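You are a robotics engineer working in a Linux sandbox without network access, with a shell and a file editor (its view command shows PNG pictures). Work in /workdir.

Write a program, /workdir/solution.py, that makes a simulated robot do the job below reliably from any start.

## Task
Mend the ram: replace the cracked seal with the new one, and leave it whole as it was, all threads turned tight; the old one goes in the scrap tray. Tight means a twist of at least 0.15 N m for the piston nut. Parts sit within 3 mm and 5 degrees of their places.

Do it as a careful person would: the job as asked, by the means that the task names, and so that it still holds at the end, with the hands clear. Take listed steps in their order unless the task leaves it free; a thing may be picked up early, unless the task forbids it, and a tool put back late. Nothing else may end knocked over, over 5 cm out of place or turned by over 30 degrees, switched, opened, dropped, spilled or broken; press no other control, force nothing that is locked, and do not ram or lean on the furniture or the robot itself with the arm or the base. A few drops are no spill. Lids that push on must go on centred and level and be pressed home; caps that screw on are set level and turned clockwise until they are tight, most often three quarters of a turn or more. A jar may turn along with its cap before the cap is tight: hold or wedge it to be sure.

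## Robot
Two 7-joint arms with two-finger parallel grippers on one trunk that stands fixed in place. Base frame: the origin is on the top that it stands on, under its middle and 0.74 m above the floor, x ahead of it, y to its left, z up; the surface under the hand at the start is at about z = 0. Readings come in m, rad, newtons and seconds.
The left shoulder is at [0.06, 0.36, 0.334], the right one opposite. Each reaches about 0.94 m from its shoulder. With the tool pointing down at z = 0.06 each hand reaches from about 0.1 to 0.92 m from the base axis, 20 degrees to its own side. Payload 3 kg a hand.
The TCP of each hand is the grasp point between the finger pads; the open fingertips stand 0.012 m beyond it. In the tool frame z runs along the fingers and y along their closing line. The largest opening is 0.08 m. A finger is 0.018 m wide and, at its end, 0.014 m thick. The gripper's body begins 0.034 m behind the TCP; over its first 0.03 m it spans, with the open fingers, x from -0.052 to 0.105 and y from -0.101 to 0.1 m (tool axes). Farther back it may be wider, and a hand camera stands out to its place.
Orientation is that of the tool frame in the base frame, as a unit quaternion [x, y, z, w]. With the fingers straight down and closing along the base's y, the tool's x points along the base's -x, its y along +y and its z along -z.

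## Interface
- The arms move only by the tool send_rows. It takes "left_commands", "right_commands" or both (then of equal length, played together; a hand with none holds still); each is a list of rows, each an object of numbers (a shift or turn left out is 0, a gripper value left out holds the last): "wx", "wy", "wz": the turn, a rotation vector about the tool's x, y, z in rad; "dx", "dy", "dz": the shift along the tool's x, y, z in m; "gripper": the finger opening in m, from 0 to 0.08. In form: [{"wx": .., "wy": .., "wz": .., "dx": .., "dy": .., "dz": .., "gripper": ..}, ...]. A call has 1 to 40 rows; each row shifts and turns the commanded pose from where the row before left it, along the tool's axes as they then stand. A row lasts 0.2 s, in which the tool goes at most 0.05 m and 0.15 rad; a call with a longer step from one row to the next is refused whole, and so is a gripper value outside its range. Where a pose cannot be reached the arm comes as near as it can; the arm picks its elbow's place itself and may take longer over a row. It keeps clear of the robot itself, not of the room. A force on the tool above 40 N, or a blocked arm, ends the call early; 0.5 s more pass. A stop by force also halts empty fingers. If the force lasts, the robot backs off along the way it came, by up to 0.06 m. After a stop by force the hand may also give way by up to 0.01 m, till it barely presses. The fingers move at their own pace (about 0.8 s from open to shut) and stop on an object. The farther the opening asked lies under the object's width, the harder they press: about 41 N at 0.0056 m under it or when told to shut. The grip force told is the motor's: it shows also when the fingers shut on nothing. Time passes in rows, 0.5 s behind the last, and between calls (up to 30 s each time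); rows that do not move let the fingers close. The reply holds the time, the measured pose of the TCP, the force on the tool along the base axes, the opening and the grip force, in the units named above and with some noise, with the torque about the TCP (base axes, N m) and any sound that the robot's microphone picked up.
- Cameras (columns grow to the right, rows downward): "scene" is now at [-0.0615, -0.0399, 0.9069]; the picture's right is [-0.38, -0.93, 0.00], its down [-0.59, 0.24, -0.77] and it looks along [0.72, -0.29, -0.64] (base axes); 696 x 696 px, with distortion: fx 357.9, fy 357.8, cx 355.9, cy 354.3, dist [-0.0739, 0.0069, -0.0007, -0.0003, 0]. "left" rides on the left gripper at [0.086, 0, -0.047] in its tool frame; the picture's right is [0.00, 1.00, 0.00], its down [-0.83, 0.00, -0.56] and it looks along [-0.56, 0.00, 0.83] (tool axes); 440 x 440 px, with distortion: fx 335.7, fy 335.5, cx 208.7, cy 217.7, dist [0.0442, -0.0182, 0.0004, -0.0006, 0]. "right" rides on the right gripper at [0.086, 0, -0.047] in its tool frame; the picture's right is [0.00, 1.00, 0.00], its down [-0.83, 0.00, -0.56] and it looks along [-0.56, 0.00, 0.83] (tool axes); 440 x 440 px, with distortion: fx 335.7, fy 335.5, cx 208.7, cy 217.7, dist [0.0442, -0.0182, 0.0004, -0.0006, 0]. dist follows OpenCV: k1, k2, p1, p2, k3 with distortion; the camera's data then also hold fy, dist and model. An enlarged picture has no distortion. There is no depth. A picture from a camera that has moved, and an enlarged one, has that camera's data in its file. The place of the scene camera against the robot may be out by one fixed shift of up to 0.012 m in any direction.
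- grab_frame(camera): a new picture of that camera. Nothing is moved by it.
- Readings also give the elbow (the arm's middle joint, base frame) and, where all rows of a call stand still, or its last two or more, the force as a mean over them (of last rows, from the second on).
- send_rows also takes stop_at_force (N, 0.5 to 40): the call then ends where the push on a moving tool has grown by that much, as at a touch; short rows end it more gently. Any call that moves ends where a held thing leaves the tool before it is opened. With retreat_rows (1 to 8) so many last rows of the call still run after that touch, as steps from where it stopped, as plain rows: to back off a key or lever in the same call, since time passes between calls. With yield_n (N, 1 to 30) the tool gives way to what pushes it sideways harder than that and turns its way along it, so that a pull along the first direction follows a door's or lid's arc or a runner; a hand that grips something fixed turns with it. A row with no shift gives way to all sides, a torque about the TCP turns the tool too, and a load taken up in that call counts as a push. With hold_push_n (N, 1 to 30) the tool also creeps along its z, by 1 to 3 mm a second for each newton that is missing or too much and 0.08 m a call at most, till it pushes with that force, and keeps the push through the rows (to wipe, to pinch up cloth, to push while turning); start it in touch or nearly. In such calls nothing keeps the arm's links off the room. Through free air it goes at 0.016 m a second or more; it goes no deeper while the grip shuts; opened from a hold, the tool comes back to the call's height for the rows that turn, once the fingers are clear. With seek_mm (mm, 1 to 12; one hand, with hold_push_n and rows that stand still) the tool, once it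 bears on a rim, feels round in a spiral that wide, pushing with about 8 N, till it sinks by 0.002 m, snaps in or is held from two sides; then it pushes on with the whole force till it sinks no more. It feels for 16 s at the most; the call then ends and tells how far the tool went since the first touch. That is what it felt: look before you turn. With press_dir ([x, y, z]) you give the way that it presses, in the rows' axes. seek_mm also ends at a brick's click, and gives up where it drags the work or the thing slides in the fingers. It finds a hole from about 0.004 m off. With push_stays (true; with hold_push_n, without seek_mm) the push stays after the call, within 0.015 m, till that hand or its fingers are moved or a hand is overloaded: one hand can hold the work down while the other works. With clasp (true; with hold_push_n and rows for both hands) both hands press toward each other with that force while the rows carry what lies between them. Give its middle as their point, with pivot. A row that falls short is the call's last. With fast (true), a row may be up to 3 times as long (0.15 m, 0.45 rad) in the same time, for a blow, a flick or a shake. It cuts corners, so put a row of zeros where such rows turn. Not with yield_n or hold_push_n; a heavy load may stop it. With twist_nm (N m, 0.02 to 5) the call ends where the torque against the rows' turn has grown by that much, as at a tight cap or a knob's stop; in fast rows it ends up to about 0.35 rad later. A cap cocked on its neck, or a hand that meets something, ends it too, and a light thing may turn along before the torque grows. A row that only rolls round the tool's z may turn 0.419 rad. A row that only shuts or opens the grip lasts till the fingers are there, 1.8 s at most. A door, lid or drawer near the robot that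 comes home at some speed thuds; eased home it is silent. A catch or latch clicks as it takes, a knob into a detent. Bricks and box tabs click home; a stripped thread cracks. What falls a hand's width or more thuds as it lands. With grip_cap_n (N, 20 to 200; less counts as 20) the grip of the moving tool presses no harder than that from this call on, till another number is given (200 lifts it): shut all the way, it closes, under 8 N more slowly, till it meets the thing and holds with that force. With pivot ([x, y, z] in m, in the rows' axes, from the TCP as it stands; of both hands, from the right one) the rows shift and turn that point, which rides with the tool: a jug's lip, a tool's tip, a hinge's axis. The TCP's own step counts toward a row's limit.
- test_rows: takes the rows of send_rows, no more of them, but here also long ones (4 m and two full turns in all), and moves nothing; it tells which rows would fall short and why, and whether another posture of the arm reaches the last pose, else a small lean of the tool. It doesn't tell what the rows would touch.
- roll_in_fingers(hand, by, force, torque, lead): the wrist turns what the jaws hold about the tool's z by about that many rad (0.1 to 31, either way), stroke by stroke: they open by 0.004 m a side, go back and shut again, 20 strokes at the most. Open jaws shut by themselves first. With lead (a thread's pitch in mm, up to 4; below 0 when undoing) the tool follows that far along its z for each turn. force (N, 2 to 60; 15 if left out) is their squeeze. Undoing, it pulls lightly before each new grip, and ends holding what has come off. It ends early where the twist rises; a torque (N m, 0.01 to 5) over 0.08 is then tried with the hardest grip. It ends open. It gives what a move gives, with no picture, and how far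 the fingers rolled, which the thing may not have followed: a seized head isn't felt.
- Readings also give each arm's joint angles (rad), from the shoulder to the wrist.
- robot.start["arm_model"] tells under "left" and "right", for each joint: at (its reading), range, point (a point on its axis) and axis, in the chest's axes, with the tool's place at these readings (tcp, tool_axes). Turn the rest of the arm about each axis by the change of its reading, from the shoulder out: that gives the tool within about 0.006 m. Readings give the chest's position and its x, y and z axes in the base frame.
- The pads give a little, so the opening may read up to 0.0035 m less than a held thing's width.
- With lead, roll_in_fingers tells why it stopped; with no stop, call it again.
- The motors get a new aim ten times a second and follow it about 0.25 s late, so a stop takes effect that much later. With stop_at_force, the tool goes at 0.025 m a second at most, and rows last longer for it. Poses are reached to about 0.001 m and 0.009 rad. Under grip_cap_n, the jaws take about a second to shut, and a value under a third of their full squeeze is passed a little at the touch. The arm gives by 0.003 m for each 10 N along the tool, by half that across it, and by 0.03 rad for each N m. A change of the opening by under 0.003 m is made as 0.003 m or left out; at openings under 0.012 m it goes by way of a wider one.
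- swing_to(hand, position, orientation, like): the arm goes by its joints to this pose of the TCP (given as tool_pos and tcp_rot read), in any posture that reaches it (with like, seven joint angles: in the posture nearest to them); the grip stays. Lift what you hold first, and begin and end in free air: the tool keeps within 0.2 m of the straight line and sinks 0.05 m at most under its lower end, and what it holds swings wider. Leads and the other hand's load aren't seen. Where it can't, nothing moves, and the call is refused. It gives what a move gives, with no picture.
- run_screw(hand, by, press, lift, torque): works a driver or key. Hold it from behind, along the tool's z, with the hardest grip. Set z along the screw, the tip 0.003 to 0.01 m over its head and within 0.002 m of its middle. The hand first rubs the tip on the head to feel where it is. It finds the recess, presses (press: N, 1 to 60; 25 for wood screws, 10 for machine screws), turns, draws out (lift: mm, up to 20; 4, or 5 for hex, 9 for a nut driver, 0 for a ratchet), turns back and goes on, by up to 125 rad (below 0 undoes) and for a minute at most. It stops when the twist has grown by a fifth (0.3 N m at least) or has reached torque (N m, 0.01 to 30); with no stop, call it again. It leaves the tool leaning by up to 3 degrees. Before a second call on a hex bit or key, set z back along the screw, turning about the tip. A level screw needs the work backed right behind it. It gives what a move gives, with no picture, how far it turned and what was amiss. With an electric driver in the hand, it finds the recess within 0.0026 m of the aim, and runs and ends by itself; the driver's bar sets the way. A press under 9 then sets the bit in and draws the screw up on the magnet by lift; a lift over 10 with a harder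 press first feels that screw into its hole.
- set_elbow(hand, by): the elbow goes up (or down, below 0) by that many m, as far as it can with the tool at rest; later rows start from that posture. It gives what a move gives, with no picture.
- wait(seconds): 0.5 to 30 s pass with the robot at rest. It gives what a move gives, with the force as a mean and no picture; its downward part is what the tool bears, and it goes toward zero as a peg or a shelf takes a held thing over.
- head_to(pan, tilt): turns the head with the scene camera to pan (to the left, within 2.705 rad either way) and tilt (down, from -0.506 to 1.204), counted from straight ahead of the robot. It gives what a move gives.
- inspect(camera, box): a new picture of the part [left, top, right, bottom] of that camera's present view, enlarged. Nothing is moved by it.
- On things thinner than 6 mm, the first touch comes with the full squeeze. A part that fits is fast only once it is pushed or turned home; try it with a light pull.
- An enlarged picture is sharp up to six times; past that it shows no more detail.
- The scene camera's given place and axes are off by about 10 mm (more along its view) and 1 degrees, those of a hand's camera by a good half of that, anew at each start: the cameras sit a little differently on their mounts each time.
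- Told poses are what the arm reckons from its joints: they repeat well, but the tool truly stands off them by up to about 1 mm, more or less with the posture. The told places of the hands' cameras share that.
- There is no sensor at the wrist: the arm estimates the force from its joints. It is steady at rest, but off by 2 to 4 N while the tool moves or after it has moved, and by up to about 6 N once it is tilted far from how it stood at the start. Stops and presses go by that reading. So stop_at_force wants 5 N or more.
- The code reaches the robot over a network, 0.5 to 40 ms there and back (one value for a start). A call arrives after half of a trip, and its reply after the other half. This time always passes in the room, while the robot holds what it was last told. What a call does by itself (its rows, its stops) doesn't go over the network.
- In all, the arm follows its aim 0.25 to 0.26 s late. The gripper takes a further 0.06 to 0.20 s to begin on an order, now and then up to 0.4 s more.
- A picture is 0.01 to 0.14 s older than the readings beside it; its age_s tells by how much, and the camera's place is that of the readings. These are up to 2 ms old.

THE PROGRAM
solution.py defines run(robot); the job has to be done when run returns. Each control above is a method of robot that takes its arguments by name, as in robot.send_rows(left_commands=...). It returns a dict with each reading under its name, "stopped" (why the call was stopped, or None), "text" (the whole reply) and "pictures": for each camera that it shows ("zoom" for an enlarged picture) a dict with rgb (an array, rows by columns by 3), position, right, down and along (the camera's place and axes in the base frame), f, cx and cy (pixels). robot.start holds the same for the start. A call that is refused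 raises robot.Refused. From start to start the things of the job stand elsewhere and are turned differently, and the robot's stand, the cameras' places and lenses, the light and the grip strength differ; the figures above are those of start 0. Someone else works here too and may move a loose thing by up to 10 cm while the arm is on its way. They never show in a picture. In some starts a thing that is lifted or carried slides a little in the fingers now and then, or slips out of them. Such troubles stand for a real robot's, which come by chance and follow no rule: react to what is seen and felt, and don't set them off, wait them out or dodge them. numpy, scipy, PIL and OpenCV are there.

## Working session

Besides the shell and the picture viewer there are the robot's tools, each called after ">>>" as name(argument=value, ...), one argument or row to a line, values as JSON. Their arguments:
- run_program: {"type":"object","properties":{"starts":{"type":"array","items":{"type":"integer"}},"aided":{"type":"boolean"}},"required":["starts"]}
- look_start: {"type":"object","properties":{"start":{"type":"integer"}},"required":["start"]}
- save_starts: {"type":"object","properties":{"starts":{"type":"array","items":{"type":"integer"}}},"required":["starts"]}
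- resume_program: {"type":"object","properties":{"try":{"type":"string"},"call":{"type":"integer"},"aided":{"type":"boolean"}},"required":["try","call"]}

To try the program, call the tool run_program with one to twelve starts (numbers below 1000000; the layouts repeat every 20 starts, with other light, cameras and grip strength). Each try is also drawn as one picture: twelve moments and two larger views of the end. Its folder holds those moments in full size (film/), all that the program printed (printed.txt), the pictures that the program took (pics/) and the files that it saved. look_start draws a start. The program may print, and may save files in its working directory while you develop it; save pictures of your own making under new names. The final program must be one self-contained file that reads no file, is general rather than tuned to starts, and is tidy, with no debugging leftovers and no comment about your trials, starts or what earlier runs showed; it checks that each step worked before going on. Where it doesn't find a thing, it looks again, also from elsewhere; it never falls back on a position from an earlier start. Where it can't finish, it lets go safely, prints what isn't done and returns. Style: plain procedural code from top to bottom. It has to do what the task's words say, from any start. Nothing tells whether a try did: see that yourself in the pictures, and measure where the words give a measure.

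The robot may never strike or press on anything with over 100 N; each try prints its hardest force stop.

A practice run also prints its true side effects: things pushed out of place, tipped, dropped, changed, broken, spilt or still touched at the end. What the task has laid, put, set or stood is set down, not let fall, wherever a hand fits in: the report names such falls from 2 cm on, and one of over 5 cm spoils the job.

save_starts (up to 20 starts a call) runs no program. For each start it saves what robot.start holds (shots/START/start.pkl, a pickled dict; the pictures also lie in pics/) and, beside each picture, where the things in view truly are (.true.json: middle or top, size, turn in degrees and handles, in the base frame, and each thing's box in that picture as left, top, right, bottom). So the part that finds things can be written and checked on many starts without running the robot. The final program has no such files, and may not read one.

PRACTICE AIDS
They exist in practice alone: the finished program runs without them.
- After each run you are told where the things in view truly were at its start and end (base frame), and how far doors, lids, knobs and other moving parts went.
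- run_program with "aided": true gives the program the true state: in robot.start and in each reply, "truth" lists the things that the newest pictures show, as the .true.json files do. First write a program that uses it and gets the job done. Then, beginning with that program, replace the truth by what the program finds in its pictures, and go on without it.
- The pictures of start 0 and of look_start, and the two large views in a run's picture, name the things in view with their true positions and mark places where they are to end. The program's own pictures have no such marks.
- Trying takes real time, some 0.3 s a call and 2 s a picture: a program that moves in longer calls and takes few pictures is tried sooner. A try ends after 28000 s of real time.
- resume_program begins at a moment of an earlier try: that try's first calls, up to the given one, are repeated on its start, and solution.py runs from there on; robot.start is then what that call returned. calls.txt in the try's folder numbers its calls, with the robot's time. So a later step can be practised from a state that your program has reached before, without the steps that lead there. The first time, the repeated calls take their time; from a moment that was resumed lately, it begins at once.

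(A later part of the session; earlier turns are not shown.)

```bash
cd /workdir && cat dev/src/50_find.py
```

```text
# ---------------------------------------------------------------- finding the ram and what stands round it

def ram_outline():
    edges = [oblong(0.075, 0.055, 0.012, 10), rim(0.0049, ROD_TOP, 16)]
    edges += [rim(0.0083, 0.0144, 12, bolt) for bolt in BOLTS]
    edges += [oblong(0.04, 0.0116, 0.038, 5, (0, side)) for side in (-0.0144, 0.0144)]
    edges += [rim(PARTS[name]['outer'], PARTS[name]['seat'] + PARTS[name]['height'], 24)
              for name in ('thick washer', 'buffer ring', 'piston plate') if name in STATE['on rod']]
    return np.concatenate(edges)


def patch(xs, ys, z=0.0):
    return np.array([(x, y, z) for x in xs for y in ys])


def looks_of(name):
    """A thing's outline, its patches of colour (with the share that has to show), and the turn
    after which it looks the same."""
    if name == 'ram':
        return ram_outline(), [('blue', patch((-0.052, -0.025, 0, 0.025, 0.052), (-0.042, 0.042), 0.012), 0.45)], np.pi
    if name == 'tray':
        walls = np.concatenate([oblong(0.066, 0.051, height, 5)[:, 0] for height in (0.002, 0.031)])
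        return oblong(0.0695, 0.0545, 0.032, 12), [('red', walls, 0.45)], np.pi
    if name == 'block':
        outline = [oblong(0.04, 0.04, 0.01, 8), rim(0.015, 0.016, 16), oblong(0.0254, 0.005, 0.01, 6, (0, -0.034))]
        return np.concatenate(outline), [('steel', patch((-0.02, -0.01, 0, 0.01, 0.02), (-0.034,), 0.01), 0.15),
                                         ('wood', patch((-0.02, 0, 0.02), (-0.06, -0.015, 0.01, 0.03), 0.01), 0.55)], 2 * np.pi
    if name == 'leaflet':
        upright = np.zeros(3), turned((np.pi / 2 - SHEET_LEAN, 0, 0))
        outline = [oblong(0.21, SHEET_HEIGHT / 2, 0, 25, (0, SHEET_HEIGHT / 2)), oblong(0.047, 0.036, 0, 5, (0.141, 0.049))]
        across = np.linspace(-0.18, 0.18, 7)
        return placed(np.concatenate(outline), upright), [
            ('wood', patch(across, (-0.02,)), 0.45), ('steel', patch(across, (0.02, 0.1, 0.2, 0.27)) @ upright[1].T, 0.6),
            ('dark', patch((0.108, 0.14, 0.172), (0.025, 0.073)) @ upright[1].T, 0.6)], 2 * np.pi
    return oblong(0.115, 0.03, 0.05, 8), [('orange', patch(np.linspace(-0.09, 0.09, 7), (0,), 0.06), 0.25)], np.pi


def sight(view, name, pose, reach, turn):
    """Finds a thing near a pose; tells how well it matches and its pose."""
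    ram = name == 'ram'
    choices = [(grid_round(pose[0] + UP * rise, reach, 0.002), turned(UP * yaw) @ pose[1])
               for rise in ((-0.01, 0, 0.01) if ram else (0,)) for yaw in np.linspace(-turn, turn, 2 * int(turn / 0.04) + 1)]
    return match([view], looks_of(name), lambda pose: solids_of(name, pose) + stack_solids(pose) * ram, choices, 0.003,
                 (0.01, 0.01, 0.01 * ram, 0.02 * ram, 0.02 * ram, 0.1), bench_solids((name, 'mast') + ('stack',) * ram))


def bench_spots(view, step):
    spots = grid_round(np.array([0.3, 0, 0]), 0.95, step)
    return spots[in_frame(view, project(view, spots)) & (np.linalg.norm(spots, axis=1) < 1.25)]


def spot(view, name):
    """Finds a thing anywhere in reach in a picture from the head, or None."""
    outline, patches, period = looks_of(name)
    spots, choices = bench_spots(view, 0.008), []
    for colour, _, _ in patches[:2]:
        spots = spots[colour_shares(view, colour, grid_round(UP * 0.02, 0.048, 0.012), spots) > 0.005]
    if name in ('block', 'tube'):
        away = np.linalg.norm(spots - FIXED['ram'][0], axis=1)
        spots = spots[away < 0.5 if name == 'block' else away > 0.25]
    spots = spots[in_sight(eye_of(view)[0], spots + UP * 0.02, bench_solids((name, 'stack', 'mast'))) | (name == 'tube')]
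    for axes in turned(UP * np.arange(0, period, 0.07)[:, None]):
        choices.append((spots[(spots - FIXED['ram'][0]) @ axes[:, 1] > 0] if name == 'leaflet' else spots, axes))
    best = 0.55, None
    for pose in best_poses([view], outline, patches, choices, 0.008, 4, 0.03):
        if name == 'tube':
            return pose
        best = best_of([best, sight(view if name == 'leaflet' else close_up(pose[0] + UP * 0.04, 0.15, view), name, pose, 0.02, 0.12)])
        if best[0] > 0.82 and name != 'leaflet':
            break
    return best[1]


def calibrate(views, ram, known):
    """Finds how a camera sits on its mount from its views of the ram, which stands level on the bench.

    known is how far the given pose of the ram may be off. Tells the ram's pose, or None.
    """
    camera, middle = views[0]['camera'], UP * 0.1
    ram = ram[0] * (1, 1, 0), turned(UP * bearing(ram[1][:, 0]))
    sightings = [(view, *sight(view, 'ram', ram, 0.04, 0.05)) for view in views]
    spread = np.array([0.005, 0.005, 0.008, 0.008, 0.008, 0.008, known, known, 0.0004, 5 * known])
    effects, misses = [np.diag(1 / spread)], [np.r_[-MOUNT[camera], np.zeros(4)] / spread]
    for view, quality, pose in sightings:
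        if quality > 0.65:
            eye, axes = eye_of(view)
            seen = pose[0] + pose[1] @ middle
            effect = np.zeros((6, 10))
            effect[:3, :3] = effect[3:, 3:6] = axes
            effect[:3, 3:6], effect[:3, 6:9], effect[5, 9] = np.cross(axes.T, seen - eye).T, -LEVEL, -1
            noise = np.array([0.0005, 0.0005, 0.0004, 0.002, 0.002, 0.001])
            effects.append(effect / noise[:, None])
            misses.append(np.r_[ram[0] + middle - seen, turn_of(ram[1] @ pose[1].T)] / noise)
    if len(effects) - 1 < min(3, len(views)):
        return None
    change = np.linalg.lstsq(np.vstack(effects), np.concatenate(misses), rcond=None)[0]
    MOUNT[camera] = MOUNT[camera] + change[:6]
    return ram[0] + change[6:9] * (1, 1, 0), turned(UP * change[9]) @ ram[1]


# ---------------------------------------------------------------- finding the parts

def lie_of(axes):
    return 'upright' if axes[2, 2] > 0.4 else 'upside down' if axes[2, 2] < -0.4 else 'on its side'


def side_outline(name, eye):
    """What an eye sees of a part on its side. Of the nut only the upper flat and the flange's edge
    are bright; the rest mirrors the bench."""
    top, outer, bore = PARTS[name]['height'] / 2, PARTS[name]['outer'], PARTS[name]['bore']
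    edges = [rim(bore, np.copysign(top, eye[2]), 16)] * bool(abs(unit(eye)[2]) > 0.3)
    if name == NUT:
        flat = polygon([(-NUT_FLATS / 2, y, z) for y, z in ((0.0056, top), (-0.0056, top), (-0.0056, -0.005), (0.0056, -0.005))], 7)
        return np.concatenate(edges + [flat[:14], flat[21:], rim(outer, -top, 72)[29:44], rim(outer, 0.0016 - top, 72)[31:42]])
    edges += [rim(outer, height, 36)[np.arange(-6, 7)] for height in (top, -top)]
    edges += [[((0, side, height), UP) for side in (outer, -outer) for height in np.linspace(-0.7, 0.7, int(1000 * top)) * top]]
    return placed(np.concatenate(edges), (np.zeros(3), turned(UP * bearing(eye))))


def part_looks(name, lie='upright'):
    part = PARTS[name]
    top, outer, bore = part['height'] / 2, part['outer'], part['bore']
    if lie == 'on its side':
        arc = -width_of(name) / 2 * heading(np.linspace(-1, 1, 5) * (0.3 if name == NUT else 1))
        return lambda eye: side_outline(name, eye), [(part['colour'], np.concatenate([arc + UP * z * top for z in (-0.5, 0, 0.5)]), 0.3)]
    if name != NUT:
        edges = [rim(radius, height, count) for radius, count in ((outer, 40), (bore, 24)) for height in (top - 0.0005, 0.0005 - top)]
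    elif lie == 'upright':
        edges = [hexagon(top, 5), rim(bore, top, 16), rim(outer, 0.0012 - top, 24), rim(bore, -top, 16)]
    else:
        edges = [hexagon(top, 2), rim(outer, 0.0002 - top, 32), rim(bore, -top, 16)]
    return np.concatenate(edges), [(part['colour'], rim((width_of(name) / 2 + bore) / 2, top, 16)[:, 0], 0.3)]


def match_part(views, name, choices, slack, spread, solids):
    """Finds a part among some choices of pose. That a flat ring stands on its edge takes more to believe."""
    results = []
    for lie in sorted({lie_of(axes) for _, axes in choices}):
        rolls = lie == 'on its side'
        yaws = circle_of(24)[:4 if name == NUT and not rolls else 1]
        alike = [(places, axes @ turned(UP * yaw)) for places, axes in choices if lie_of(axes) == lie for yaw in yaws]
        free = (*spread[:2], min(spread[2], 0.002), 0.02, 0.02, 0.2) if rolls else (*spread, 0.2 * (name == NUT))
        quality, pose = match(views, part_looks(name, lie), lambda pose: part_solids(name, pose), alike, slack, free, solids)
        results.append((quality - 0.12 * (rolls and PARTS[name]['height'] < PARTS[name]['outer']), pose))
    return best_of(results)


def depth_of(name, axes):
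    """How far a part reaches below its middle."""
    half, outer, sine = PARTS[name]['height'] / 2, PARTS[name]['outer'], np.sin(tilt_of(axes))
    return max(outer * sine + half * axes[2, 2], width_of(name) / 2 * sine - half * axes[2, 2])


def leanings(tilts, count):
    return [facing(heading(azimuth) * np.sin(tilt) + UP * np.cos(tilt)) for tilt in np.radians(tilts) for azimuth in circle_of(count)]


def find_flat(views, name, middle, reach, face=LEVEL):
    """Finds a part that lies level at a known height."""
    choices = [(grid_round(middle, reach, 0.001), face)]
    return match_part(views, name, choices, 0.0015, (0.003, 0.003, 0.0003, 0, 0), bench_solids((name, 'mast')))


def lies_of(name, raised):
    """How a part may lie, on the bench or on top of something: pairs of its middle's height and its axes."""
    flat, leaning = [LEVEL], leanings((12, 23, 35, 55), 12)
    if name == NUT:
        flat, leaning = flat + [FLIP], leanings((15, 32, 148, 165), 8)
    rolling = [turned(UP * azimuth) @ turned((0, np.radians(103 if name == NUT else 90), 0)) for azimuth in circle_of(36)]
    lies = [*itertools.product((0.018, 0.031, 0.038) if raised else (0, 0.005, 0.011), flat), *itertools.product((0.011 * raised,), leaning + rolling)]
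    return [(round(floor + depth_of(name, axes), 4), axes) for floor, axes in lies]


def find_lying(views, name, middle, reach):
    """Finds a part round a place, however it lies."""
    step, half = max(0.0015, 1.2 / pixels_per_metre(views[0], middle), reach / 70), PARTS[name]['height'] / 2
    spots, solids = grid_round(middle * (1, 1, 0), reach, step), bench_solids((name, 'mast'))
    spots = spots[colour_shares(views[0], PARTS[name]['colour'], grid_round(UP * 2 * half, PARTS[name]['outer'] + 0.01, 0.004), spots) > 0.02]
    spots = spots[room_for(spots[:, None], 0.0, resting_arms()) > 0.015]
    core = -ROOMY if goes_on_hub(name) else half - 0.006
    best = 0.0, None
    for raised in (False, True)[:2 if reach < 0.1 else 1]:
        if best[0] < 0.88:
            lies = lies_of(name, raised)
            free = {height: spots[room_for(spots[:, None] + UP * height, core, solids) > 0] for height in dict(lies)}
            quality, pose = match_part(views, name, [(free[height] + UP * height, axes) for height, axes in lies],
                                       1.5 * step, (0.005, 0.005, 0.004, 0.2, 0.2), solids)
            best = best_of([best, (quality - 0.04 * raised, pose)])
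    quality, pose = best
    if pose is not None:
        eye = eye_of(views[0])[0]
        place = eye + (pose[0] - eye) * (half - eye[2]) / (pose[0][2] - eye[2])
        level = best_of([find_flat(views, name, place, 0.006, face) for face in (LEVEL, FLIP)[:2 if name == NUT else 1]])
        if level[0] > quality - 0.06:
            return level
    return quality, pose


def find_held(view, name, expected):
    """Finds a part between the fingers: where it was gripped, else slid along them, else turned about their closing line."""
    frame, results = pose_of(view['camera'])[1], []
    for reach, angles, doubt in ((0.002, (0,), 0.0), (0.009, (0,), 0.07), (0.009, (-0.5, -0.37, -0.24, -0.12, 0.12, 0.24, 0.37, 0.5), 0.14)):
        places = expected[0] + grid_round(np.zeros(3), reach, 0.001)[:, (0, 2, 1)] @ frame.T
        choices = [(places, turned(frame[:, 1] * angle) @ expected[1]) for angle in angles]
        quality, pose = match([view], part_looks(name), lambda pose: part_solids(name, pose), choices, 0.001,
                              (0.0015, 0.001, 0.0015, 0.005, 0.06 if any(angles) else 0.01, 0), stack_solids(FIXED['ram']), frame)
        results.append((quality - doubt, pose))
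    return best_of(results)


def find_nut(view, ram):
    """The nut's pose on its thread, or None."""
    seat = seated(NUT, ram)[0]
    places = np.concatenate([grid_round(seat + UP * rise, 0.002, 0.001) for rise in np.arange(0, 0.017, 0.002)])
    quality, pose = match_part([view], NUT, [(places, LEVEL)], 0.0015, (0.001, 0.001, 0.002, 0.03, 0.03),
                               [round_solid(ram, 0.03, ROD_TOP, 0.006, 0)])
    return pose if quality > 0.8 else None


def find_rod(view, screens=()):
    """The ram's pose as one near view from a hand has it."""
    ram = ARMS[view['camera']]['ram']
    pose, found, _ = fit([view], ram_outline(), lambda pose: solids_of('ram', pose) + stack_solids(pose), ram,
                         (0.0015, 0.0015, 0, 0, 0, 0.005), 0.003, screens)
    return pose if found > 0.5 and np.linalg.norm(pose[0] - ram[0]) < 0.004 else ram


def find_hub(view, name, screens):
    """The same from the hub of the piston body, down to the seat of a ring."""
    ram = find_rod(view, screens)
    outline = np.concatenate([rim(HUB_RADIUS, HUB_TOP, 32), rim(PARTS[name]['bore'], PARTS[name]['seat'], 32)])
    pose, found, seen = fit([view], outline, stack_solids, ram, (0.001, 0.001, 0, 0, 0, 0), 0.002, screens)
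    return pose if found > 0.6 and seen > 0.15 else ram


def viewpoints(hand, place, distances, leans, outline=None):
    """Poses from which the hand's camera looks at a place, as (cost, pose, joints), easiest first."""
    azimuths = circle_of(24)
    axes = np.concatenate([pointing(azimuths, lean) for lean in np.radians(leans) for _ in distances])
    away = np.tile(np.repeat(distances, len(azimuths)), len(leans))[:, None]
    eyes = place - away * (axes @ (-0.6, 0, 0.8))
    places, solids = eyes - axes @ (0.086, 0, -0.047), bench_solids()
    joints, cost = postures(hand, places, axes, 0.08, solids)
    if outline is not None:
        for k in np.flatnonzero(np.isfinite(cost)):
            cost[k] += 8 * (1 - in_sight(eyes[k], outline, solids).mean())
    return [(cost[k], (places[k], axes[k]), joints[k]) for k in np.argsort(cost) if np.isfinite(cost[k])]


def look_round(hand, choices, count, unlike):
    """Pictures from some of the viewpoints; unlike(pose, pose) tells how much a second one adds."""
    rest(OTHER[hand])
    views, taken, choices = [], [], list(choices)
    for _ in range(count + 4):
        if len(views) == count or not choices:
            break
        worth = [min([unlike(pose, other) for other in taken], default=0.0) - cost
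                 - 0.1 * np.abs(joints - joints_of(hand)).max() for cost, pose, joints in choices]
        _, pose, joints = choices.pop(int(np.argmax(worth)))
        if travel(hand, pose, joints):
            call('wait', seconds=0.5)
            views.append(picture(hand))
            taken.append(pose)
    return views


# ---------------------------------------------------------------- looking over the bench

def overview(pan=-0.3):
    for hand in OTHER:
        rest(hand)
    call('head_to', pan=pan, tilt=1.05)
    return picture('scene')


def find_ram():
    for pan in (-0.3, 0.2, -0.8):
        view = overview(pan)
        learn_wood(view, np.array([0.35, -0.1, 0]))
        ram = spot(view, 'ram')
        ram = ram and calibrate([close_up(ram[0], 0.3, view)], ram, 0.03)
        if ram:
            return ram
    raise Unfinished('the ram is not to be seen')


def map_bench():
    """Finds what stands round the ram, and where the bench is bare."""
    for pan in (-0.3, 0.2, -0.8):
        view = overview(pan)
        if pan == -0.3:
            spots = bench_spots(view, 0.03)
            STATE['bare'] = spots[colour_shares(view, 'wood', grid_round(np.zeros(3), 0.06, 0.01), spots) > 0.9]
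        for name in ('leaflet', 'tray', 'block', 'tube'):
            pose = spot(view, name) if pan == -0.3 or name not in FIXED else None
            if pose is not None:
                FIXED[name] = pose
        if all(name in FIXED for name in ('leaflet', 'tray')):
            return


def calibrate_hand(hand):
    ram = FIXED['ram']
    choices = viewpoints(hand, ram[0] + UP * 0.08, (0.25,), (48, 10))
    views = []
    for count in (4, 3):
        views += look_round(hand, choices[len(views):], count, lambda one, other: 1.5 * np.linalg.norm(turn_of(one[1].T @ other[1])))
        if views:
            learn_wood(views[0], ram[0])
            ARMS[hand]['ram'] = calibrate(views, ram, 0.03)
        if ARMS[hand]['ram']:
            return
    raise Unfinished(f"the {hand} hand's camera does not find the ram")


def survey():
    FIXED['ram'] = find_ram()
    map_bench()
    for hand in OTHER:
        calibrate_hand(hand)
        FIXED['ram'] = ARMS[hand]['ram']
    calibrate([close_up(FIXED['ram'][0], 0.3, overview())], FIXED['ram'], 0.0003)
    map_bench()
    search(NEW_SEAL, FIXED['ram'][0])


def views_of(place, distances, count):
    """Pictures of a place from different sides, by the hand that gets there best."""
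    outline = place + 0.025 * heading(circle_of(12)) + UP * 0.005
    choices = {hand: viewpoints(hand, place, distances, (48, 30, 10), outline) for hand in OTHER}
    for hand in sorted(OTHER, key=lambda hand: choices[hand][0][0] if choices[hand] else np.inf):
        views = look_round(hand, choices[hand], count, lambda one, other: 4 * min(0.7, np.linalg.norm((one[1] - other[1]) @ (-0.6, 0, 0.8))))
        if len(views) == count:
            break
    return views


def resting_arms():
    return [round_solid((ball, LEVEL), -radius, radius, radius, 0) for hand in OTHER for ball, radius in zip(balls_at(hand, REST)[0], BALL_RADIUS)]


def look_closely(name, place):
    """Finds a part at about a place, from two sides; tells how well it matches and its pose."""
    views = views_of(place, (0.18, 0.26), 2)
    return find_lying(views, name, place, 0.05) if views else (0.0, None)


def find_askew(name):
    """The pose of a wide ring that hangs askew on the hub, or None."""
    views = views_of(FIXED['ram'][0] + UP * HUB_TOP, (0.18, 0.26), 2)
    if not views:
        return None
    ram = ARMS[views[0]['camera']]['ram']
    choices = [(seated(name, ram)[0] + UP * np.arange(0, 0.026, 0.002)[:, None], LEVEL)]
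    for axes in leanings((12, 22, 30, 38), 16):
        low_side = ram[0] + 0.006 * heading(bearing(axes[:, 2]))
        choices.append((np.concatenate([grid_round(low_side + UP * height, 0.0045, 0.0015) for height in (0.104, 0.106, 0.108)]), axes))
    quality, pose = match_part(views, name, choices, 0.002, (0.002, 0.002, 0.0015, 0.08, 0.08), stack_solids(ram))
    return pose if quality > 0.58 and (off_rod(pose[0]) > 0.003 or tilt_of(pose[1]) > 0.15) else None


def off_rod(place):
    return np.linalg.norm((place - FIXED['ram'][0])[:2])


def nearest_first(spots, place):
    return spots[np.argsort(np.linalg.norm(spots - place, axis=1))]


def on_bench(spots):
    return spots[np.linalg.norm(spots[:, None] - STATE['bare'], axis=2).min(1) < 0.15]


def changes(view, near):
    """Places where the head's view of the bench has changed since the survey and no known part lies;
    the nearest first, but those behind the rod last."""
    change = np.linalg.norm(cv2.GaussianBlur(view['colours'] - STATE.setdefault('first view', view['colours']), (0, 0), 1.5), axis=2)
    spots, eye = bench_spots(view, 0.011) + UP * 0.007, eye_of(view)[0]
    strength = sample(change, project(view, spots)[None])[0]
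    spots = on_bench(spots[np.argsort(-strength)[:(strength > 0.12).sum()]])
    spots = spots[in_sight(eye, spots, resting_arms())]
    for name, pose in LYING.items():
        spots = spots[np.linalg.norm(spots - pose[0], axis=1) > PARTS[name]['outer'] + 0.022]
    places, column = [], round_solid(FIXED['ram'], 0.07, ROD_TOP + 0.015, 0.04, 0)
    for free in (True, False):
        group, found = spots[in_sight(eye, spots, [column]) == free], []
        while len(group) and len(found) < 6:
            apart = np.linalg.norm(group - group[0], axis=1)
            found.append(group[apart < 0.05].mean(0))
            group = group[apart > 0.06]
        places += sorted(found, key=lambda place: np.linalg.norm(place - near))
    return places


def sightings(name, near):
    """Places where a part may lie, from a place outward: as the head sees the bright new seal, then as the hands see things."""
    if name == NEW_SEAL:
        view, found = overview(), []
        for tile in nearest_first(on_bench(grid_round(near, 0.8, 0.26)), near):
            if not any(quality > 0.88 for quality, _ in found):
                found.append(find_lying([close_up(tile, 0.22, view)], name, tile, 0.2))
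        yield from [pose[0] for quality, pose in sorted(found, key=lambda sighting: -sighting[0])[:3] if quality > 0.55]
    yield near
    for tile in nearest_first(on_bench(grid_round(near, 1.1, 0.22)), near):
        views = views_of(tile, (0.35,), 1)
        quality, pose = find_lying(views, name, tile, 0.2) if views else (0.0, None)
        if quality > 0.65:
            yield pose[0]


def search(name, near):
    """Looks for a part all over the bench and notes how it lies; a lesser match will do where something has turned up."""
    LYING.pop(name, None)
    near = near * (1, 1, 0)
    for places, enough in ((changes(overview(), near), 0.65), (sightings(name, near), 0.72)):
        best = 0.0, None
        for place in places:
            best = best_of([best, look_closely(name, place)])
            if best[0] > 0.77:
                break
        if best[0] > enough:
            LYING[name] = best[1]
            return
    raise Unfinished(f'the {name} is not to be found')
```

```bash
cd /workdir && cat dev/src/60_handle.py
```

```text
# ---------------------------------------------------------------- gripping, and setting down

def width_of(name):
    return NUT_FLATS if name == NUT else 2 * PARTS[name]['outer']


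def goes_on_hub(name):
    return PARTS[name]['bore'] > HUB_RADIUS


def gape_for(name):
    return width_of(name) + 0.014


def fingertips(axes, lean, height):
    """Places of the TCP that put leaning fingers on the z axis, with their lowest edge at a height."""
    aside = 0.009 * min(1.0, lean / LEAN)
    return UP * (height + (0.009 - abs(aside)) * abs(np.sin(lean))) - axes @ (-aside, 0, 0.012)


def grips(name, pose, leans, count=24):
    """Tool poses that take a part across its rim, as places and axes; the nut's are square to its flats."""
    azimuths = circle_of(6 if name == NUT and count <= 24 else count) + np.pi / 6
    height = PARTS[name]['bite'] - PARTS[name]['height'] / 2
    places = np.concatenate([fingertips(pointing(azimuths, lean), lean, height) for lean in leans])
    return pose[0] + places @ pose[1].T, pose[1] @ np.concatenate([pointing(azimuths, lean) for lean in leans])


def tipping(axis):
    """For a part's axis in tool axes: how far it stays tipped when the hand leans all it can on the bench."""
    lean = np.arctan2(axis[..., 0], -axis[..., 2])
    return np.clip(lean, -0.43, LEAN + 0.04) - lean


def approaches(hand, places, axes, away, opening, solids, extra=0.0):
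    """Those tool poses that a hand can come to in a straight line from some way off, easiest first."""
    away = np.broadcast_to(away, places.shape)
    there, cost = postures(hand, places, axes, opening, solids)
    free = np.flatnonzero(np.isfinite(cost))
    if not len(free):
        return []
    before, more = postures(hand, places[free] + away[free], axes[free], opening, solids, there[free])
    cost = (cost + extra)[free] + 0.5 * more + (0.5 if ARMS[hand]['holds'] else 0.15) * np.abs(before - joints_of(hand)).max(1)
    return [dict(hand=hand, cost=cost[k], pose=(places[free[k]], axes[free[k]]), away=away[free[k]], opening=opening,
                 there=there[free[k]], before=before[k]) for k in np.argsort(cost) if np.isfinite(cost[k])]


def easiest_first(ways):
    return sorted(ways, key=lambda way: way['cost'])


def stand_off(way):
    """Takes the hand to where an approach begins."""
    start = shifted(way['pose'], way['away'])
    return travel(way['hand'], start, way['before']) and within_reach(way['hand'], [pose_of(way['hand']), *line(start, way['pose'], 0.02)])


def first_reached(ways):
    """Takes a hand to the start of the first approach that works out, and tells which; None if there is none."""
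    for _ in range(8):
        if not ways:
            break
        way = ways[0]
        hand, load = way['hand'], ARMS[way['hand']]['holds']
        rest(OTHER[hand])
        if not load and abs(opening_of(hand) - way['opening']) > 0.002:
            open_to(hand, way['opening'])
        reached = stand_off(way)
        if has_lost(hand, load):
            break
        if reached:
            return way
        ways = [other for other in ways if other['hand'] != hand or np.abs(other['before'] - way['before']).max() > 0.3]
    return None


def hold(hand, name, pose):
    """Notes where a part sits in the hand. Taken across its rim it is centred; of a ring, either face may be its top."""
    place, axes = pose_of(hand)
    offset, turn = (pose[0] - place) @ axes, axes.T @ pose[1]
    offset[1] *= abs(offset[1]) > 0.01
    ARMS[hand].update(holds=(name, (offset, turn @ FLIP if name != NUT and turn[2, 2] > 0 else turn)), gripped=opening_of(hand))


def held_pose(hand):
    (place, axes), (offset, turn) = pose_of(hand), ARMS[hand]['holds'][1]
    return place + axes @ offset, axes @ turn


def carrying(hand, places, axes):
    """Tool poses that bring the held part to some poses."""
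    offset, turn = ARMS[hand]['holds'][1]
    return places - axes @ turn.T @ offset, axes @ turn.T


def laying(hand, floors, turns):
    """Tool poses that lay the held part on each of some places in each of some turns about the vertical:
    level, or tipped so far that the hand stays off the bench."""
    name, (_, axes) = ARMS[hand]['holds']
    tip = turned(tipping(axes[:, 2]) * axes[1])
    return carrying(hand, np.repeat(floors, len(turns), 0) + UP * depth_of(name, tip), np.tile(turns @ tip, (len(floors), 1, 1)))


def close_on(hand, name, pose, grip, anyhow=False):
    """Goes in to a grip and shuts the fingers; tells whether they have the part, squarely or anyhow."""
    gape = opening_of(hand)
    if move(hand, grip, 0.01, stop_at_force=12) or np.linalg.norm(pose_of(hand)[0] - grip[0]) < 0.002:
        settle(hand, grip)
        send(hand, [{'gripper': 0.0}])
        if 0.003 < opening_of(hand) < gape - 0.006 if anyhow else -0.004 < opening_of(hand) - width_of(name) < 0.0015:
            hold(hand, name, pose)
            return True
        open_to(hand, gape)
    return False


def bear_down(hand, way, force):
    """Lowers the hand by a way, bears there with about a force and eases off; tells how much it fell short."""
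    goal = pose_of(hand)[0][2] - way
    for _ in range(3):
        before = pose_of(hand)[0][2] - goal
        free = lift(hand, -before - GIVE * force, 0.002, stop_at_force=min(40, 1.5 * force + 4))
        short = pose_of(hand)[0][2] - goal
        if free:
            lift(hand, short + GIVE * force)
        if free or short < 0.001 or before - short < 0.0007:
            break
    return short


def set_down(way, floor=0.0):
    """From the start of an approach, sets the held part down and backs off; tells whether it lies there."""
    hand = way['hand']
    name = ARMS[hand]['holds'][0]
    move(hand, shifted(way['pose'], UP * 0.014), 0.015, stop_at_force=12)
    if not still_holds(hand):
        return False
    bear_down(hand, pose_of(hand)[0][2] - way['pose'][0][2], 5)
    if not still_holds(hand):
        return False
    place = held_pose(hand)[0] * (1, 1, 0) + UP * (floor + PARTS[name]['height'] / 2)
    upright = tilt_of(held_pose(hand)[1]) < 0.8
    open_to(hand, opening_of(hand) + 0.01)
    move(hand, shifted(way['pose'], way['away']), 0.02)
    quality, pose = find_flat([picture(hand)], name, place, 0.012) if upright else (0.0, None)
    if quality > 0.65:
        LYING[name] = pose
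    return quality > 0.65


def hangs_on_hub(name):
    return off_rod(LYING[name][0]) < 0.02


def way_out(name):
    """How far a loose part has to be lifted: off the bench, or over the end of the rod."""
    return UP * (ROD_TOP + 0.03 - LYING[name][0][2] if hangs_on_hub(name) else 0.05)


def square_ways(name, hand, lean):
    """Ways to take a part that lies flat so that it sits level in a hand that leans so."""
    if tilt_of(LYING[name][1]) > 0.03 or hangs_on_hub(name):
        return []
    return approaches(hand, *grips(name, LYING[name], [lean]), way_out(name), gape_for(name), bench_solids((name,)))


def loose_ways(name):
    """Ways to take a part however it lies, across its rim or by its wall; those that can right it come first."""
    (place, turn), outer, bore = LYING[name], PARTS[name]['outer'], PARTS[name]['bore']
    faces = [grips(name, (place + UP * 0.001, face), np.radians(np.arange(-24, 73, 12)), 48) for face in (turn, turn @ FLIP)]
    places, axes = map(np.concatenate, zip(*faces))
    axis = turn[:, 2] @ axes
    extra = 6 * np.abs(tipping(axis if name == NUT else -axis * np.sign(axis[:, 2:]))) + 8 * np.abs(axes[:, 2, 1]) * hangs_on_hub(name)
    kinds = [(0.0, 2 * outer + 0.014, 0.0)] + [(side * (outer + bore) / 2, 0.021, 1.0) for side in (1, -1) if goes_on_hub(name)]
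    return easiest_first(way for hand in OTHER for aside, gape, doubt in kinds for way in approaches(
        hand, places + aside * axes[:, :, 1], axes, way_out(name), gape, bench_solids((name,)), extra + doubt))


def parking_ways(hand, then):
    """Ways to set the held part on the bare bench; then names a hand and a lean that are to take it from there."""
    name, ram, solids = ARMS[hand]['holds'][0], FIXED['ram'][0], bench_solids()
    spots = STATE['bare'][room_for(STATE['bare'][:, None] + UP * 0.01, 0.025, solids + STATE['kept free']) > 0.025]
    spots = nearest_first(spots[(np.linalg.norm(spots - ram, axis=1) > 0.14) & (spots[:, 0] > 0.1)], ram)
    ways = []
    for first in range(0, min(len(spots), 480), 40):
        batch, turns = spots[first:first + 40], turned(UP * circle_of(12)[:, None])
        extra = 8 * np.linalg.norm(batch - ram, axis=1)
        if then:
            places, axes = grips(name, (UP * PARTS[name]['height'] / 2, LEVEL), then[1:], count=12)
            cost = postures(then[0], (batch[:, None] + places).reshape(-1, 3), np.tile(axes, (len(batch), 1, 1)), gape_for(name), solids)[1]
            extra += np.minimum(cost.reshape(len(batch), -1).min(1), 8)
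        ways = easiest_first(ways + approaches(hand, *laying(hand, batch, turns), UP * 0.05, gape_for(name), solids, np.repeat(extra, len(turns))))
        if len(ways) > 8 and ways[0]['cost'] < 8 * np.linalg.norm(batch[-1] - ram) + 3:
            break
    return ways


def park(hand, then=None):
    """Sets the held part down on the bench; tells whether it lies where it was meant to."""
    name = ARMS[hand]['holds'][0]
    way = first_reached(parking_ways(hand, then))
    if way is None and ARMS[hand]['holds']:
        raise Unfinished(f'there is no place to set the {name} down')
    return way is not None and set_down(way)


def pick(name, ways, anyhow=False):
    """Picks a part up from the bench after a last look; tells the hand that holds it, or None."""
    way = first_reached(ways)
    if way is None:
        return None
    hand, known, view = way['hand'], LYING[name], picture(way['hand'])
    if tilt_of(known[1]) < 0.03:
        quality, pose = find_flat([view], name, known[0], 0.012)
    else:
        quality, pose = match_part([view], name, [(grid_round(known[0], 0.005, 0.001), known[1])], 0.0015,
                                   (0.002, 0.002, 0.0007, 0.02, 0.02), bench_solids((name, 'mast')))
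    if quality < 0.6:
        recover(name, known[0])
        return None
    LYING[name] = pose
    spin = wrapped(bearing(pose[1][:, 0]) - bearing(known[1][:, 0]), np.pi / 3) * (name == NUT and not anyhow)
    if np.linalg.norm(pose[0] - known[0]) > 0.004 or abs(spin) > 0.2:
        return None
    twist = turned(UP * spin)
    grip = pose[0] + twist @ (way['pose'][0] - known[0]), twist @ way['pose'][1]
    move(hand, shifted(grip, way['away'] / 2), 0.02)
    if close_on(hand, name, (pose[0], twist @ known[1]), grip, anyhow):
        del LYING[name]
    move(hand, shifted(grip, way['away']), 0.015)
    if still_holds(hand):
        return hand
    recover(name, pose[0])
    return None


def drag(name):
    """Draws a part out toward the free bench, with the shut fingertips on its top or in its bore."""
    (place, turn), solids = LYING[name], bench_solids((name,))
    pulls = 0.04 * heading(circle_of(24))
    pull = pulls[np.argmax(sum(room_for(place + share * pulls[:, None], PARTS[name]['outer'], solids) for share in (0.25, 0.5, 1)))]
    height, leans = place[2] + depth_of(name, turn) * (not goes_on_hub(name)), (0.0, LEAN / 2, LEAN)
    places = place * (1, 1, 0) + np.concatenate([fingertips(pointing(circle_of(24), lean), lean, height) for lean in leans])
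    axes = np.concatenate([pointing(circle_of(24), lean) for lean in leans])
    extra = tightness(hand_room(places + pull, axes, 0.0, solids)) + np.repeat(leans, 24)
    way = first_reached(easiest_first(way for hand in OTHER for way in approaches(hand, places, axes, way_out(name), 0.0, solids, extra)))
    if way is None:
        raise Unfinished(f'the {name} lies where no hand gets at it')
    hand = way['hand']
    bear_down(hand, way['away'][2], 5)
    lift(hand, -5 * GIVE)
    move(hand, shifted(pose_of(hand), pull), 0.005, stop_at_force=15)
    lift(hand, way['away'][2])
    recover(name, place + pull)


def shift(name, then=None):
    """Moves a part from where it lies awkwardly to a free place."""
    if name not in RINGS and hangs_on_hub(name):
        hand = pull_off(name)
    else:
        ways = loose_ways(name)
        hand = pick(name, ways, anyhow=True) if ways else drag(name)
    if hand and not (still_holds(hand) and park(hand, then)):
        recover(name, pose_of(hand)[0])


def fetch(name, hand, lean):
    """Picks a part up so that it sits level in a hand that leans so; tells whether it did,
    which it does not where the part has dropped onto the rod."""
    for attempt in range(10):
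        if name not in LYING:
            return False
        ways = square_ways(name, hand, lean) if attempt % 4 < 3 else []
        if not ways:
            shift(name, (hand, lean))
        elif pick(name, ways):
            return True
    raise Unfinished(f'the {name} could not be picked up')
```

```bash
cd /workdir && cat dev/src/70_job.py
```

```text
# ---------------------------------------------------------------- stripping the piston

def lean_for(name):
    return 0.0 if name == NUT else LEAN


def push_for(name):
    return 30 if name == NEW_SEAL else 15


def clearing(name):
    """How far a part has to rise from its seat to be well clear of the rod."""
    return UP * (ROD_TOP + 0.012 - PARTS[name]['seat'])


def rod_ways(name, hand, leans=None):
    places, axes = grips(name, seated(name, ARMS[hand]['ram']), leans or [lean_for(name)])
    return approaches(hand, places, axes, clearing(name), gape_for(name), bench_solids(('stack',)))


def choose_hands():
    """Gives the nut and the rings each to the hand that gets at them more easily."""
    for names in ([NUT], [NEW_SEAL, *RINGS, OLD_SEAL]):
        costs = {hand: sum(([way['cost'] for way in rod_ways(name, hand)] + [20.0] * 3)[2] for name in names[:2]) for hand in OTHER}
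        STATE['hand'].update(dict.fromkeys(names, min(costs, key=costs.get)))


def over_rod(name):
    """Takes the open hand over a part on the rod; tells the approach, a view from there and the ram's pose in that."""
    hand = STATE['hand'][name]
    middle = (ARMS[hand]['low'][6] + ARMS[hand]['high'][6]) / 2
    ways = sorted(rod_ways(name, hand), key=lambda way: way['cost'] + abs(way['there'][6] - middle) * (name == NUT))
    way = first_reached(ways)
    if way is None:
        raise Unfinished(f'no way to the {name} is free')
    return way, *aim_at_rod(way)


def aim_at_rod(way):
    """From the start of an approach, looks at the ram and corrects the approach; tells the view and the ram's pose."""
    hand = way['hand']
    view = picture(hand)
    ram = find_rod(view)
    way['pose'] = shifted(way['pose'], ram[0] - ARMS[hand]['ram'][0])
    move(hand, shifted(way['pose'], way['away']))
    return view, ram


def press_on(hand, name, force):
    """Presses two fingertips on a ring on the rod; tells how far above its seat it is (below zero where it is not there)."""
    place, axes = pose_of(hand)
    place[2] = fingertips(axes, LEAN, PARTS[name]['seat'] + PARTS[name]['height'])[2]
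    if pose_of(hand)[0][2] < place[2] + 0.008:
        settle(hand, (place + UP * 0.009, axes), 0.001)
    open_to(hand, max(width_of(name) - 0.01, 0.02))
    settle(hand, (place * (1, 1, 0) + UP * pose_of(hand)[0][2], axes), 0.0005)
    above = bear_down(hand, pose_of(hand)[0][2] - place[2], force)
    move(hand, (place + clearing(name), axes), 0.015)
    return above


def recover(name, near):
    """Finds a part that has got away near a place, on the rod or on the bench."""
    LYING.pop(name, None)
    for hand in OTHER:
        open_to(hand, 0.08)
    its_turn = all(PARTS[other]['seat'] < PARTS[name]['seat'] for other in STATE['on rod'])
    if its_turn and off_rod(near) < 0.03 + 1.5 * near[2]:
        askew = find_askew(name) if goes_on_hub(name) else None
        if askew:
            LYING[name] = askew
            return
        way, view, ram = over_rod(name)
        if name == NUT:
            above = -np.inf if find_nut(view, ram) is None else THREAD_TURNS * PITCH
        else:
            above = press_on(way['hand'], name, push_for(name))
        if above > -0.0025:
            STATE['on rod'].append(name)
            STATE['above'] = above * (above > 0.0018)
            return
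    search(name, near)


def draw_off(name):
    """Lifts a loose ring off the rod, from its seat or from where it has caught above that."""
    way, _, ram = over_rod(name)
    hand, top, above = way['hand'], shifted(way['pose'], way['away']), UP * STATE['above']
    if above.any():
        open_to(hand, 0.08)
    if close_on(hand, name, shifted(seated(name, ram), above), shifted(way['pose'], above), anyhow=above.any()):
        move(hand, top, 0.01, stop_at_force=15)
        if pose_of(hand)[0][2] < top[0][2] - 0.005:
            if still_holds(hand):
                move(hand, way['pose'], 0.01, stop_at_force=10)
            open_to(hand, gape_for(name))
    move(hand, top, 0.02)
    return hand


def grip_nut():
    """Shuts the fingers on two flats of the nut on the rod; tells the approach, and how far above its seat they have it."""
    way, view, ram = over_rod(NUT)
    seat, nut = seated(NUT, ram), find_nut(view, ram)
    nut = nut or seat
    rise = min(nut[0][2] - seat[0][2], THREAD_TURNS * PITCH) * (nut[0][2] > seat[0][2] + 0.003)
    grip = way['pose'][0] + UP * rise, turned(UP * wrapped(bearing(nut[1][:, 0]) - bearing(ram[1][:, 0]), np.pi / 3)) @ way['pose'][1]
    move(way['hand'], (way['pose'][0] + way['away'], grip[1]))
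    for more in (0.0, 0.003, 0.006):
        if close_on(way['hand'], NUT, shifted(seat, UP * (rise + more)), shifted(grip, UP * more)):
            break
    return way, rise + more


def leave_nut(way):
    """Takes the hand up from the thread and rolls its wrist back."""
    hand = way['hand']
    lift(hand, (way['pose'][0] + way['away'] - pose_of(hand)[0])[2], 0.005, stop_at_force=15)
    unwind(hand, way['before'])


def unscrew(name):
    """Turns the nut off its thread and lifts it."""
    way, _ = grip_nut()
    hand = way['hand']
    for _ in range(6 * still_holds(hand)):
        call('roll_in_fingers', hand=hand, by=-25.0, force=30, torque=1.0, lead=-1000 * PITCH)
        if opening_of(hand) < NUT_FLATS + 0.004 and STATE['readings'][hand + '_grasp_force'] > 8:
            send(hand, [{'gripper': 0.0}])
            break
    else:
        open_to(hand, gape_for(name))
    leave_nut(way)
    return hand


def holding_ways(hand):
    """Ways to hold the piston body down by its flange, coming in from the side."""
    ways = []
    for lean, height in ((np.radians(70), 0.05), (np.radians(76), 0.053)):
        axes = pointing(circle_of(24), lean)
        ways += approaches(hand, ARMS[hand]['ram'][0] + fingertips(axes, lean, height), axes,
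                           UP * 0.015 - 0.07 * heading(circle_of(24)), 0.07, bench_solids(('stack',)))
    return ways


def pulling_pairs(pulls):
    """Pairs of a way to hold the body and one of some ways to grip a seal across its rim that leave each other room."""
    pairs = []
    for holder in OTHER:
        theirs = [pull for pull in pulls if pull['hand'] != holder and pull['opening'] > 0.05][:100]
        for holding in holding_ways(holder)[:12] if theirs else []:
            body, across = hand_boxes(holding['pose']) + finger_boxes(holding['pose'], 0.05), holding['pose'][1][:, 1]
            for pull in [pull for pull in theirs if pull['pose'][1][:, 1] @ across < 0.3]:
                place, axes = pull['pose']
                hands = hand_room(place + np.linspace(0, 1, 4)[:, None] * pull['away'], np.tile(axes, (4, 1, 1)), pull['opening'], body)
                cost = holding['cost'] + pull['cost'] + 3 * tightness(3 * hands.min() - 0.009) + 2 * axes[:, 1] @ across
                if np.isfinite(cost):
                    cost += tightness(min(arm_room(pull['hand'], np.array([pull['there'], pull['before']]), (), holding[key]).min() for key in ('there', 'before')))
                    pairs += [dict(cost=cost, holding=holding, pull=pull)] * bool(np.isfinite(cost))
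    return easiest_first(pairs)


def pull_off(name):
    """Draws a seal off the piston body, from its seat or from where it hangs, while the other hand holds the body down."""
    hangs, above = LYING.get(name), UP * STATE['above']
    pulls = loose_ways(name) if hangs else [way for hand in OTHER for way in rod_ways(name, hand, [LEAN, np.radians(58)])]
    for pair in pulling_pairs(pulls)[:6]:
        holding, way = pair['holding'], pair['pull']
        holder, hand = holding['hand'], way['hand']
        open_to(hand, gape_for(name))
        if first_reached([holding]) and stand_off(way):
            break
    else:
        raise Unfinished('the hands cannot both get at the piston')
    pose = LYING.pop(name) if hangs else shifted(seated(name, aim_at_rod(way)[1]), above)
    if move(holder, holding['pose'], 0.01, stop_at_force=12):
        settle(holder, holding['pose'])
        send(holder, [{'gripper': 0.0}])
        if abs(opening_of(holder) - 0.048) < 0.004 and close_on(hand, name, pose, shifted(way['pose'], above), hangs or above.any()):
            lift(hand, HUB_TOP + 0.008 - PARTS[name]['seat'], 0.003)
            if still_holds(hand) and held_pose(hand)[0][2] < pose[0][2] + 0.02:
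                open_to(hand, gape_for(name))
    move(hand, shifted(way['pose'], way['away']), 0.015)
    open_to(holder, 0.07)
    move(holder, shifted(holding['pose'], holding['away']), 0.02)
    rest(holder)
    return hand


def strip(name):
    """Takes the topmost part off the rod and lays it on the bench."""
    for _ in range(6):
        hand = (unscrew if name == NUT else draw_off if name in RINGS else pull_off)(name)
        STATE['on rod'].remove(name)
        STATE['above'] = 0.0
        if not (still_holds(hand) and park(hand, tray_grip() if name == OLD_SEAL else None)):
            recover(name, pose_of(hand)[0])
        for _ in range(3):
            if name in LYING and np.linalg.norm(LYING[name][0] - FIXED['ram'][0]) < 0.13:
                shift(name)
        if name in LYING:
            return
    raise Unfinished(f'the {name} does not come off')


# ---------------------------------------------------------------- the scrap tray

def tray_places():
    """Places for the old seal in the tray, and what it costs to let go a little above the floor."""
    tray = FIXED['tray']
    places = np.concatenate([patch((-0.025, 0, 0.025), (-0.012, 0, 0.012), rise) for rise in (0, 0.008)])
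    return tray[0] + places @ tray[1].T + UP * TRAY_FLOOR, 250 * places[:, 2]


def tray_grip():
    """The hand and the lean with which the old seal is best set into the tray."""
    if 'tray' not in FIXED:
        raise Unfinished('the scrap tray is not to be seen')
    costs, (spots, extra) = {}, tray_places()
    for hand, lean in itertools.product(OTHER, np.radians((0, 16, 32))):
        places, axes = grips(OLD_SEAL, (UP * PARTS[OLD_SEAL]['height'] / 2, FIXED['tray'][1]), [lean])
        cost = postures(hand, (spots[:, None] + places).reshape(-1, 3), np.tile(axes, (len(spots), 1, 1)),
                        width_of(OLD_SEAL) + 0.008, bench_solids((OLD_SEAL,)))[1]
        costs[hand, lean] = np.minimum(np.sort(cost + np.repeat(extra, len(places)))[:4], 20).sum()
    return min(costs, key=costs.get)


def in_tray():
    return OLD_SEAL in LYING and 'tray' in FIXED and (np.abs((LYING[OLD_SEAL][0] - FIXED['tray'][0]) @ FIXED['tray'][1]) < (0.05, 0.035, 0.02)).all()


def over_tray(hand):
    """Brings the held seal over the tray, as a last look finds that; tells the way down, or None."""
    for _ in range(4):
        (spots, extra), turns = tray_places(), FIXED['tray'][1] @ turned(UP * circle_of(24)[:, None])
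        way = first_reached(approaches(hand, *laying(hand, spots, turns), UP * 0.09, width_of(OLD_SEAL) + 0.008, bench_solids(), np.repeat(extra, len(turns))))
        if way is None:
            return None
        view, known = picture(hand), FIXED['tray']
        view['screens'] += part_solids(OLD_SEAL, held_pose(hand))
        quality, tray = sight(view, 'tray', known, 0.03, 0.15)
        if quality < 0.6:
            map_bench()
            continue
        FIXED['tray'] = tray
        if np.linalg.norm(tray[0] - known[0]) + 0.05 * np.linalg.norm(turn_of(tray[1].T @ known[1])) < 0.004:
            return way
    return None


def scrap_old_seal():
    for _ in range(5):
        hand, lean = tray_grip()
        if not fetch(OLD_SEAL, hand, lean):
            strip(OLD_SEAL)
            continue
        way = over_tray(hand)
        if not (set_down(way, TRAY_FLOOR) if way else still_holds(hand) and park(hand)):
            recover(OLD_SEAL, pose_of(hand)[0])
        if in_tray():
            return
    raise Unfinished('the cracked seal is not in the scrap tray')


# ---------------------------------------------------------------- building it up again

def line_up(hand, name):
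    """Brings the held part level and right over the rod or the hub, by sight; tells whether it is."""
    height = (HUB_TOP + 0.02 if goes_on_hub(name) else ROD_TOP + 0.008) + PARTS[name]['height'] / 2
    for _ in range(4):
        view = picture(hand)
        quality, pose = find_held(view, name, held_pose(hand))
        if quality < 0.45 or tilt_of(pose[1]) > 0.2:
            return False
        place, axes = pose_of(hand)
        ARMS[hand]['holds'] = name, ((pose[0] - place) @ axes, axes.T @ pose[1])
        screens = part_solids(name, pose)
        middle = (find_hub(view, name, screens) if goes_on_hub(name) else find_rod(view, screens))[0]
        goal = carrying(hand, middle + UP * height, facing(pose[1][:, 2]).T @ pose[1])
        if move(hand, goal, 0.01, stop_at_force=12):
            settle(hand, goal, 0.0002)
        if not still_holds(hand):
            return False
        if np.linalg.norm((goal[0] - place) * (1, 1, 0.25)) < 0.0015:
            break
    return True


def thread_on(hand, name, height, force):
    """Lowers the held part till its middle is at a height; tells whether it went over the end of the rod or the hub."""
    entry = (HUB_TOP if goes_on_hub(name) else ROD_TOP) + PARTS[name]['height'] / 2 - height
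    for feel in (False, True, True):
        if feel:
            send(hand, [{}] * 3, hold_push_n=max(force, 8), seek_mm=3, press_dir=(-UP @ pose_of(hand)[1]).tolist())
        short = bear_down(hand, held_pose(hand)[0][2] - height, force) if still_holds(hand) else np.inf
        if short < 0.45 * entry or not still_holds(hand):
            return still_holds(hand)
    return False


def tighten(hand):
    """Turns the gripped nut on till its flats lever the jaws apart, which takes twice the twist that is asked for."""
    narrowest = opening_of(hand)
    for _ in range(16):
        send(hand, [{'wz': 0.03}] * 3)
        narrowest = min(narrowest, opening_of(hand))
        if opening_of(hand) > narrowest + 0.001:
            return True
    return False


def screw_tight(way):
    """Runs the nut down from the start of its thread; tells whether it is tight on the washer."""
    hand = way['hand']
    for strokes in (3, 1, 1, 1):
        for _ in range(strokes):
            if call('roll_in_fingers', hand=hand, by=14.0, force=20, torque=0.25, lead=1000 * PITCH)['stopped']:
                break
        open_to(hand, gape_for(NUT))
        leave_nut(way)
        way, rise = grip_nut()
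        tight = still_holds(hand) and not rise and tighten(hand)
        if tight or not still_holds(hand):
            break
    open_to(hand, gape_for(NUT))
    leave_nut(way)
    return tight


def put_on(name):
    """Brings the held part to its seat and lets go; tells whether it sits there."""
    hand, ram = STATE['hand'][name], ARMS[STATE['hand'][name]]['ram']
    seat = seated(name, ram)[0] + UP * THREAD_TURNS * PITCH * (name == NUT)
    turns = ram[1] @ turned(UP * circle_of(6 if name == NUT else 24)[:, None])
    away = clearing(name) + seated(name, ram)[0] - seat
    way = first_reached(approaches(hand, *carrying(hand, seat, turns), away, gape_for(name), bench_solids(('stack',))))
    if way is None:
        return False
    top = pose_of(hand)
    if not (line_up(hand, name) and thread_on(hand, name, seat[2], push_for(name) if name == NEW_SEAL else 5)):
        if not still_holds(hand):
            open_to(hand, gape_for(name))
        lift(hand, top[0][2] + 0.006 - pose_of(hand)[0][2], 0.01)
        return False
    if name == NUT:
        return screw_tight(way)
    open_to(hand, gape_for(name))
    return abs(press_on(hand, name, push_for(name))) < 0.0018


def mount(name):
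    """Takes a part from the bench to its seat."""
    hand = STATE['hand'][name]
    for _ in range(6):
        if fetch(name, hand, lean_for(name)):
            if put_on(name):
                STATE['on rod'].append(name)
                return
            if not (still_holds(hand) and park(hand)):
                recover(name, pose_of(hand)[0])
        if name in STATE['on rod']:
            if not STATE['above']:
                return
            strip(name)
    raise Unfinished(f'the {name} does not go onto its seat')


def lay_ready(name):
    """Sees to it that a part lies where its hand can take it, and that nothing is put in the way."""
    for _ in range(8):
        ways = square_ways(name, STATE['hand'][name], LEAN) if name in LYING else []
        if ways and ways[0]['cost'] < 5:
            STATE['kept free'] = hand_boxes(ways[0]['pose']) + finger_boxes(ways[0]['pose'], 0.08)
            return
        shift(name, (STATE['hand'][name], LEAN))


def check_tray():
    place = LYING[OLD_SEAL][0]
    quality, LYING[OLD_SEAL] = look_closely(OLD_SEAL, place)
    if quality < 0.65:
        search(OLD_SEAL, place)
    if not in_tray():
        map_bench()
    if not in_tray():
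        scrap_old_seal()


def let_go():
    for hand in OTHER:
        try:
            if still_holds(hand):
                park(hand)
            open_to(hand, 0.08)
            rest(hand)
        except (Unfinished, STATE['robot'].Refused):
            print(f'The {hand} hand stays where it is.')


def run(robot):
    STATE.update({'robot': robot, 'readings': robot.start, 'on rod': [NUT, *RINGS, OLD_SEAL], 'hand': {},
                  'above': 0.0, 'kept free': [], 'random': np.random.default_rng(0)})
    MOUNT.update({camera: np.zeros(6) for camera in ('scene', *OTHER)})
    for hand in OTHER:
        load_arm(hand, robot.start)
    try:
        survey()
        choose_hands()
        lay_ready(NEW_SEAL)
        for name in [NUT, *RINGS, OLD_SEAL]:
            strip(name)
        scrap_old_seal()
        for name in [NEW_SEAL, *RINGS[::-1], NUT]:
            mount(name)
        check_tray()
        print('The ram is whole again, with the new seal; the cracked one lies in the scrap tray.')
    except Exception as reason:
        missing = ', '.join(name for name in [NEW_SEAL, *RINGS, NUT] if name not in STATE['on rod'])
        print(f'Not done: {reason}. Not on the rod: {missing or "nothing"}. The cracked seal is {"" if in_tray() else "not "}in the scrap tray.')
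    let_go()
```

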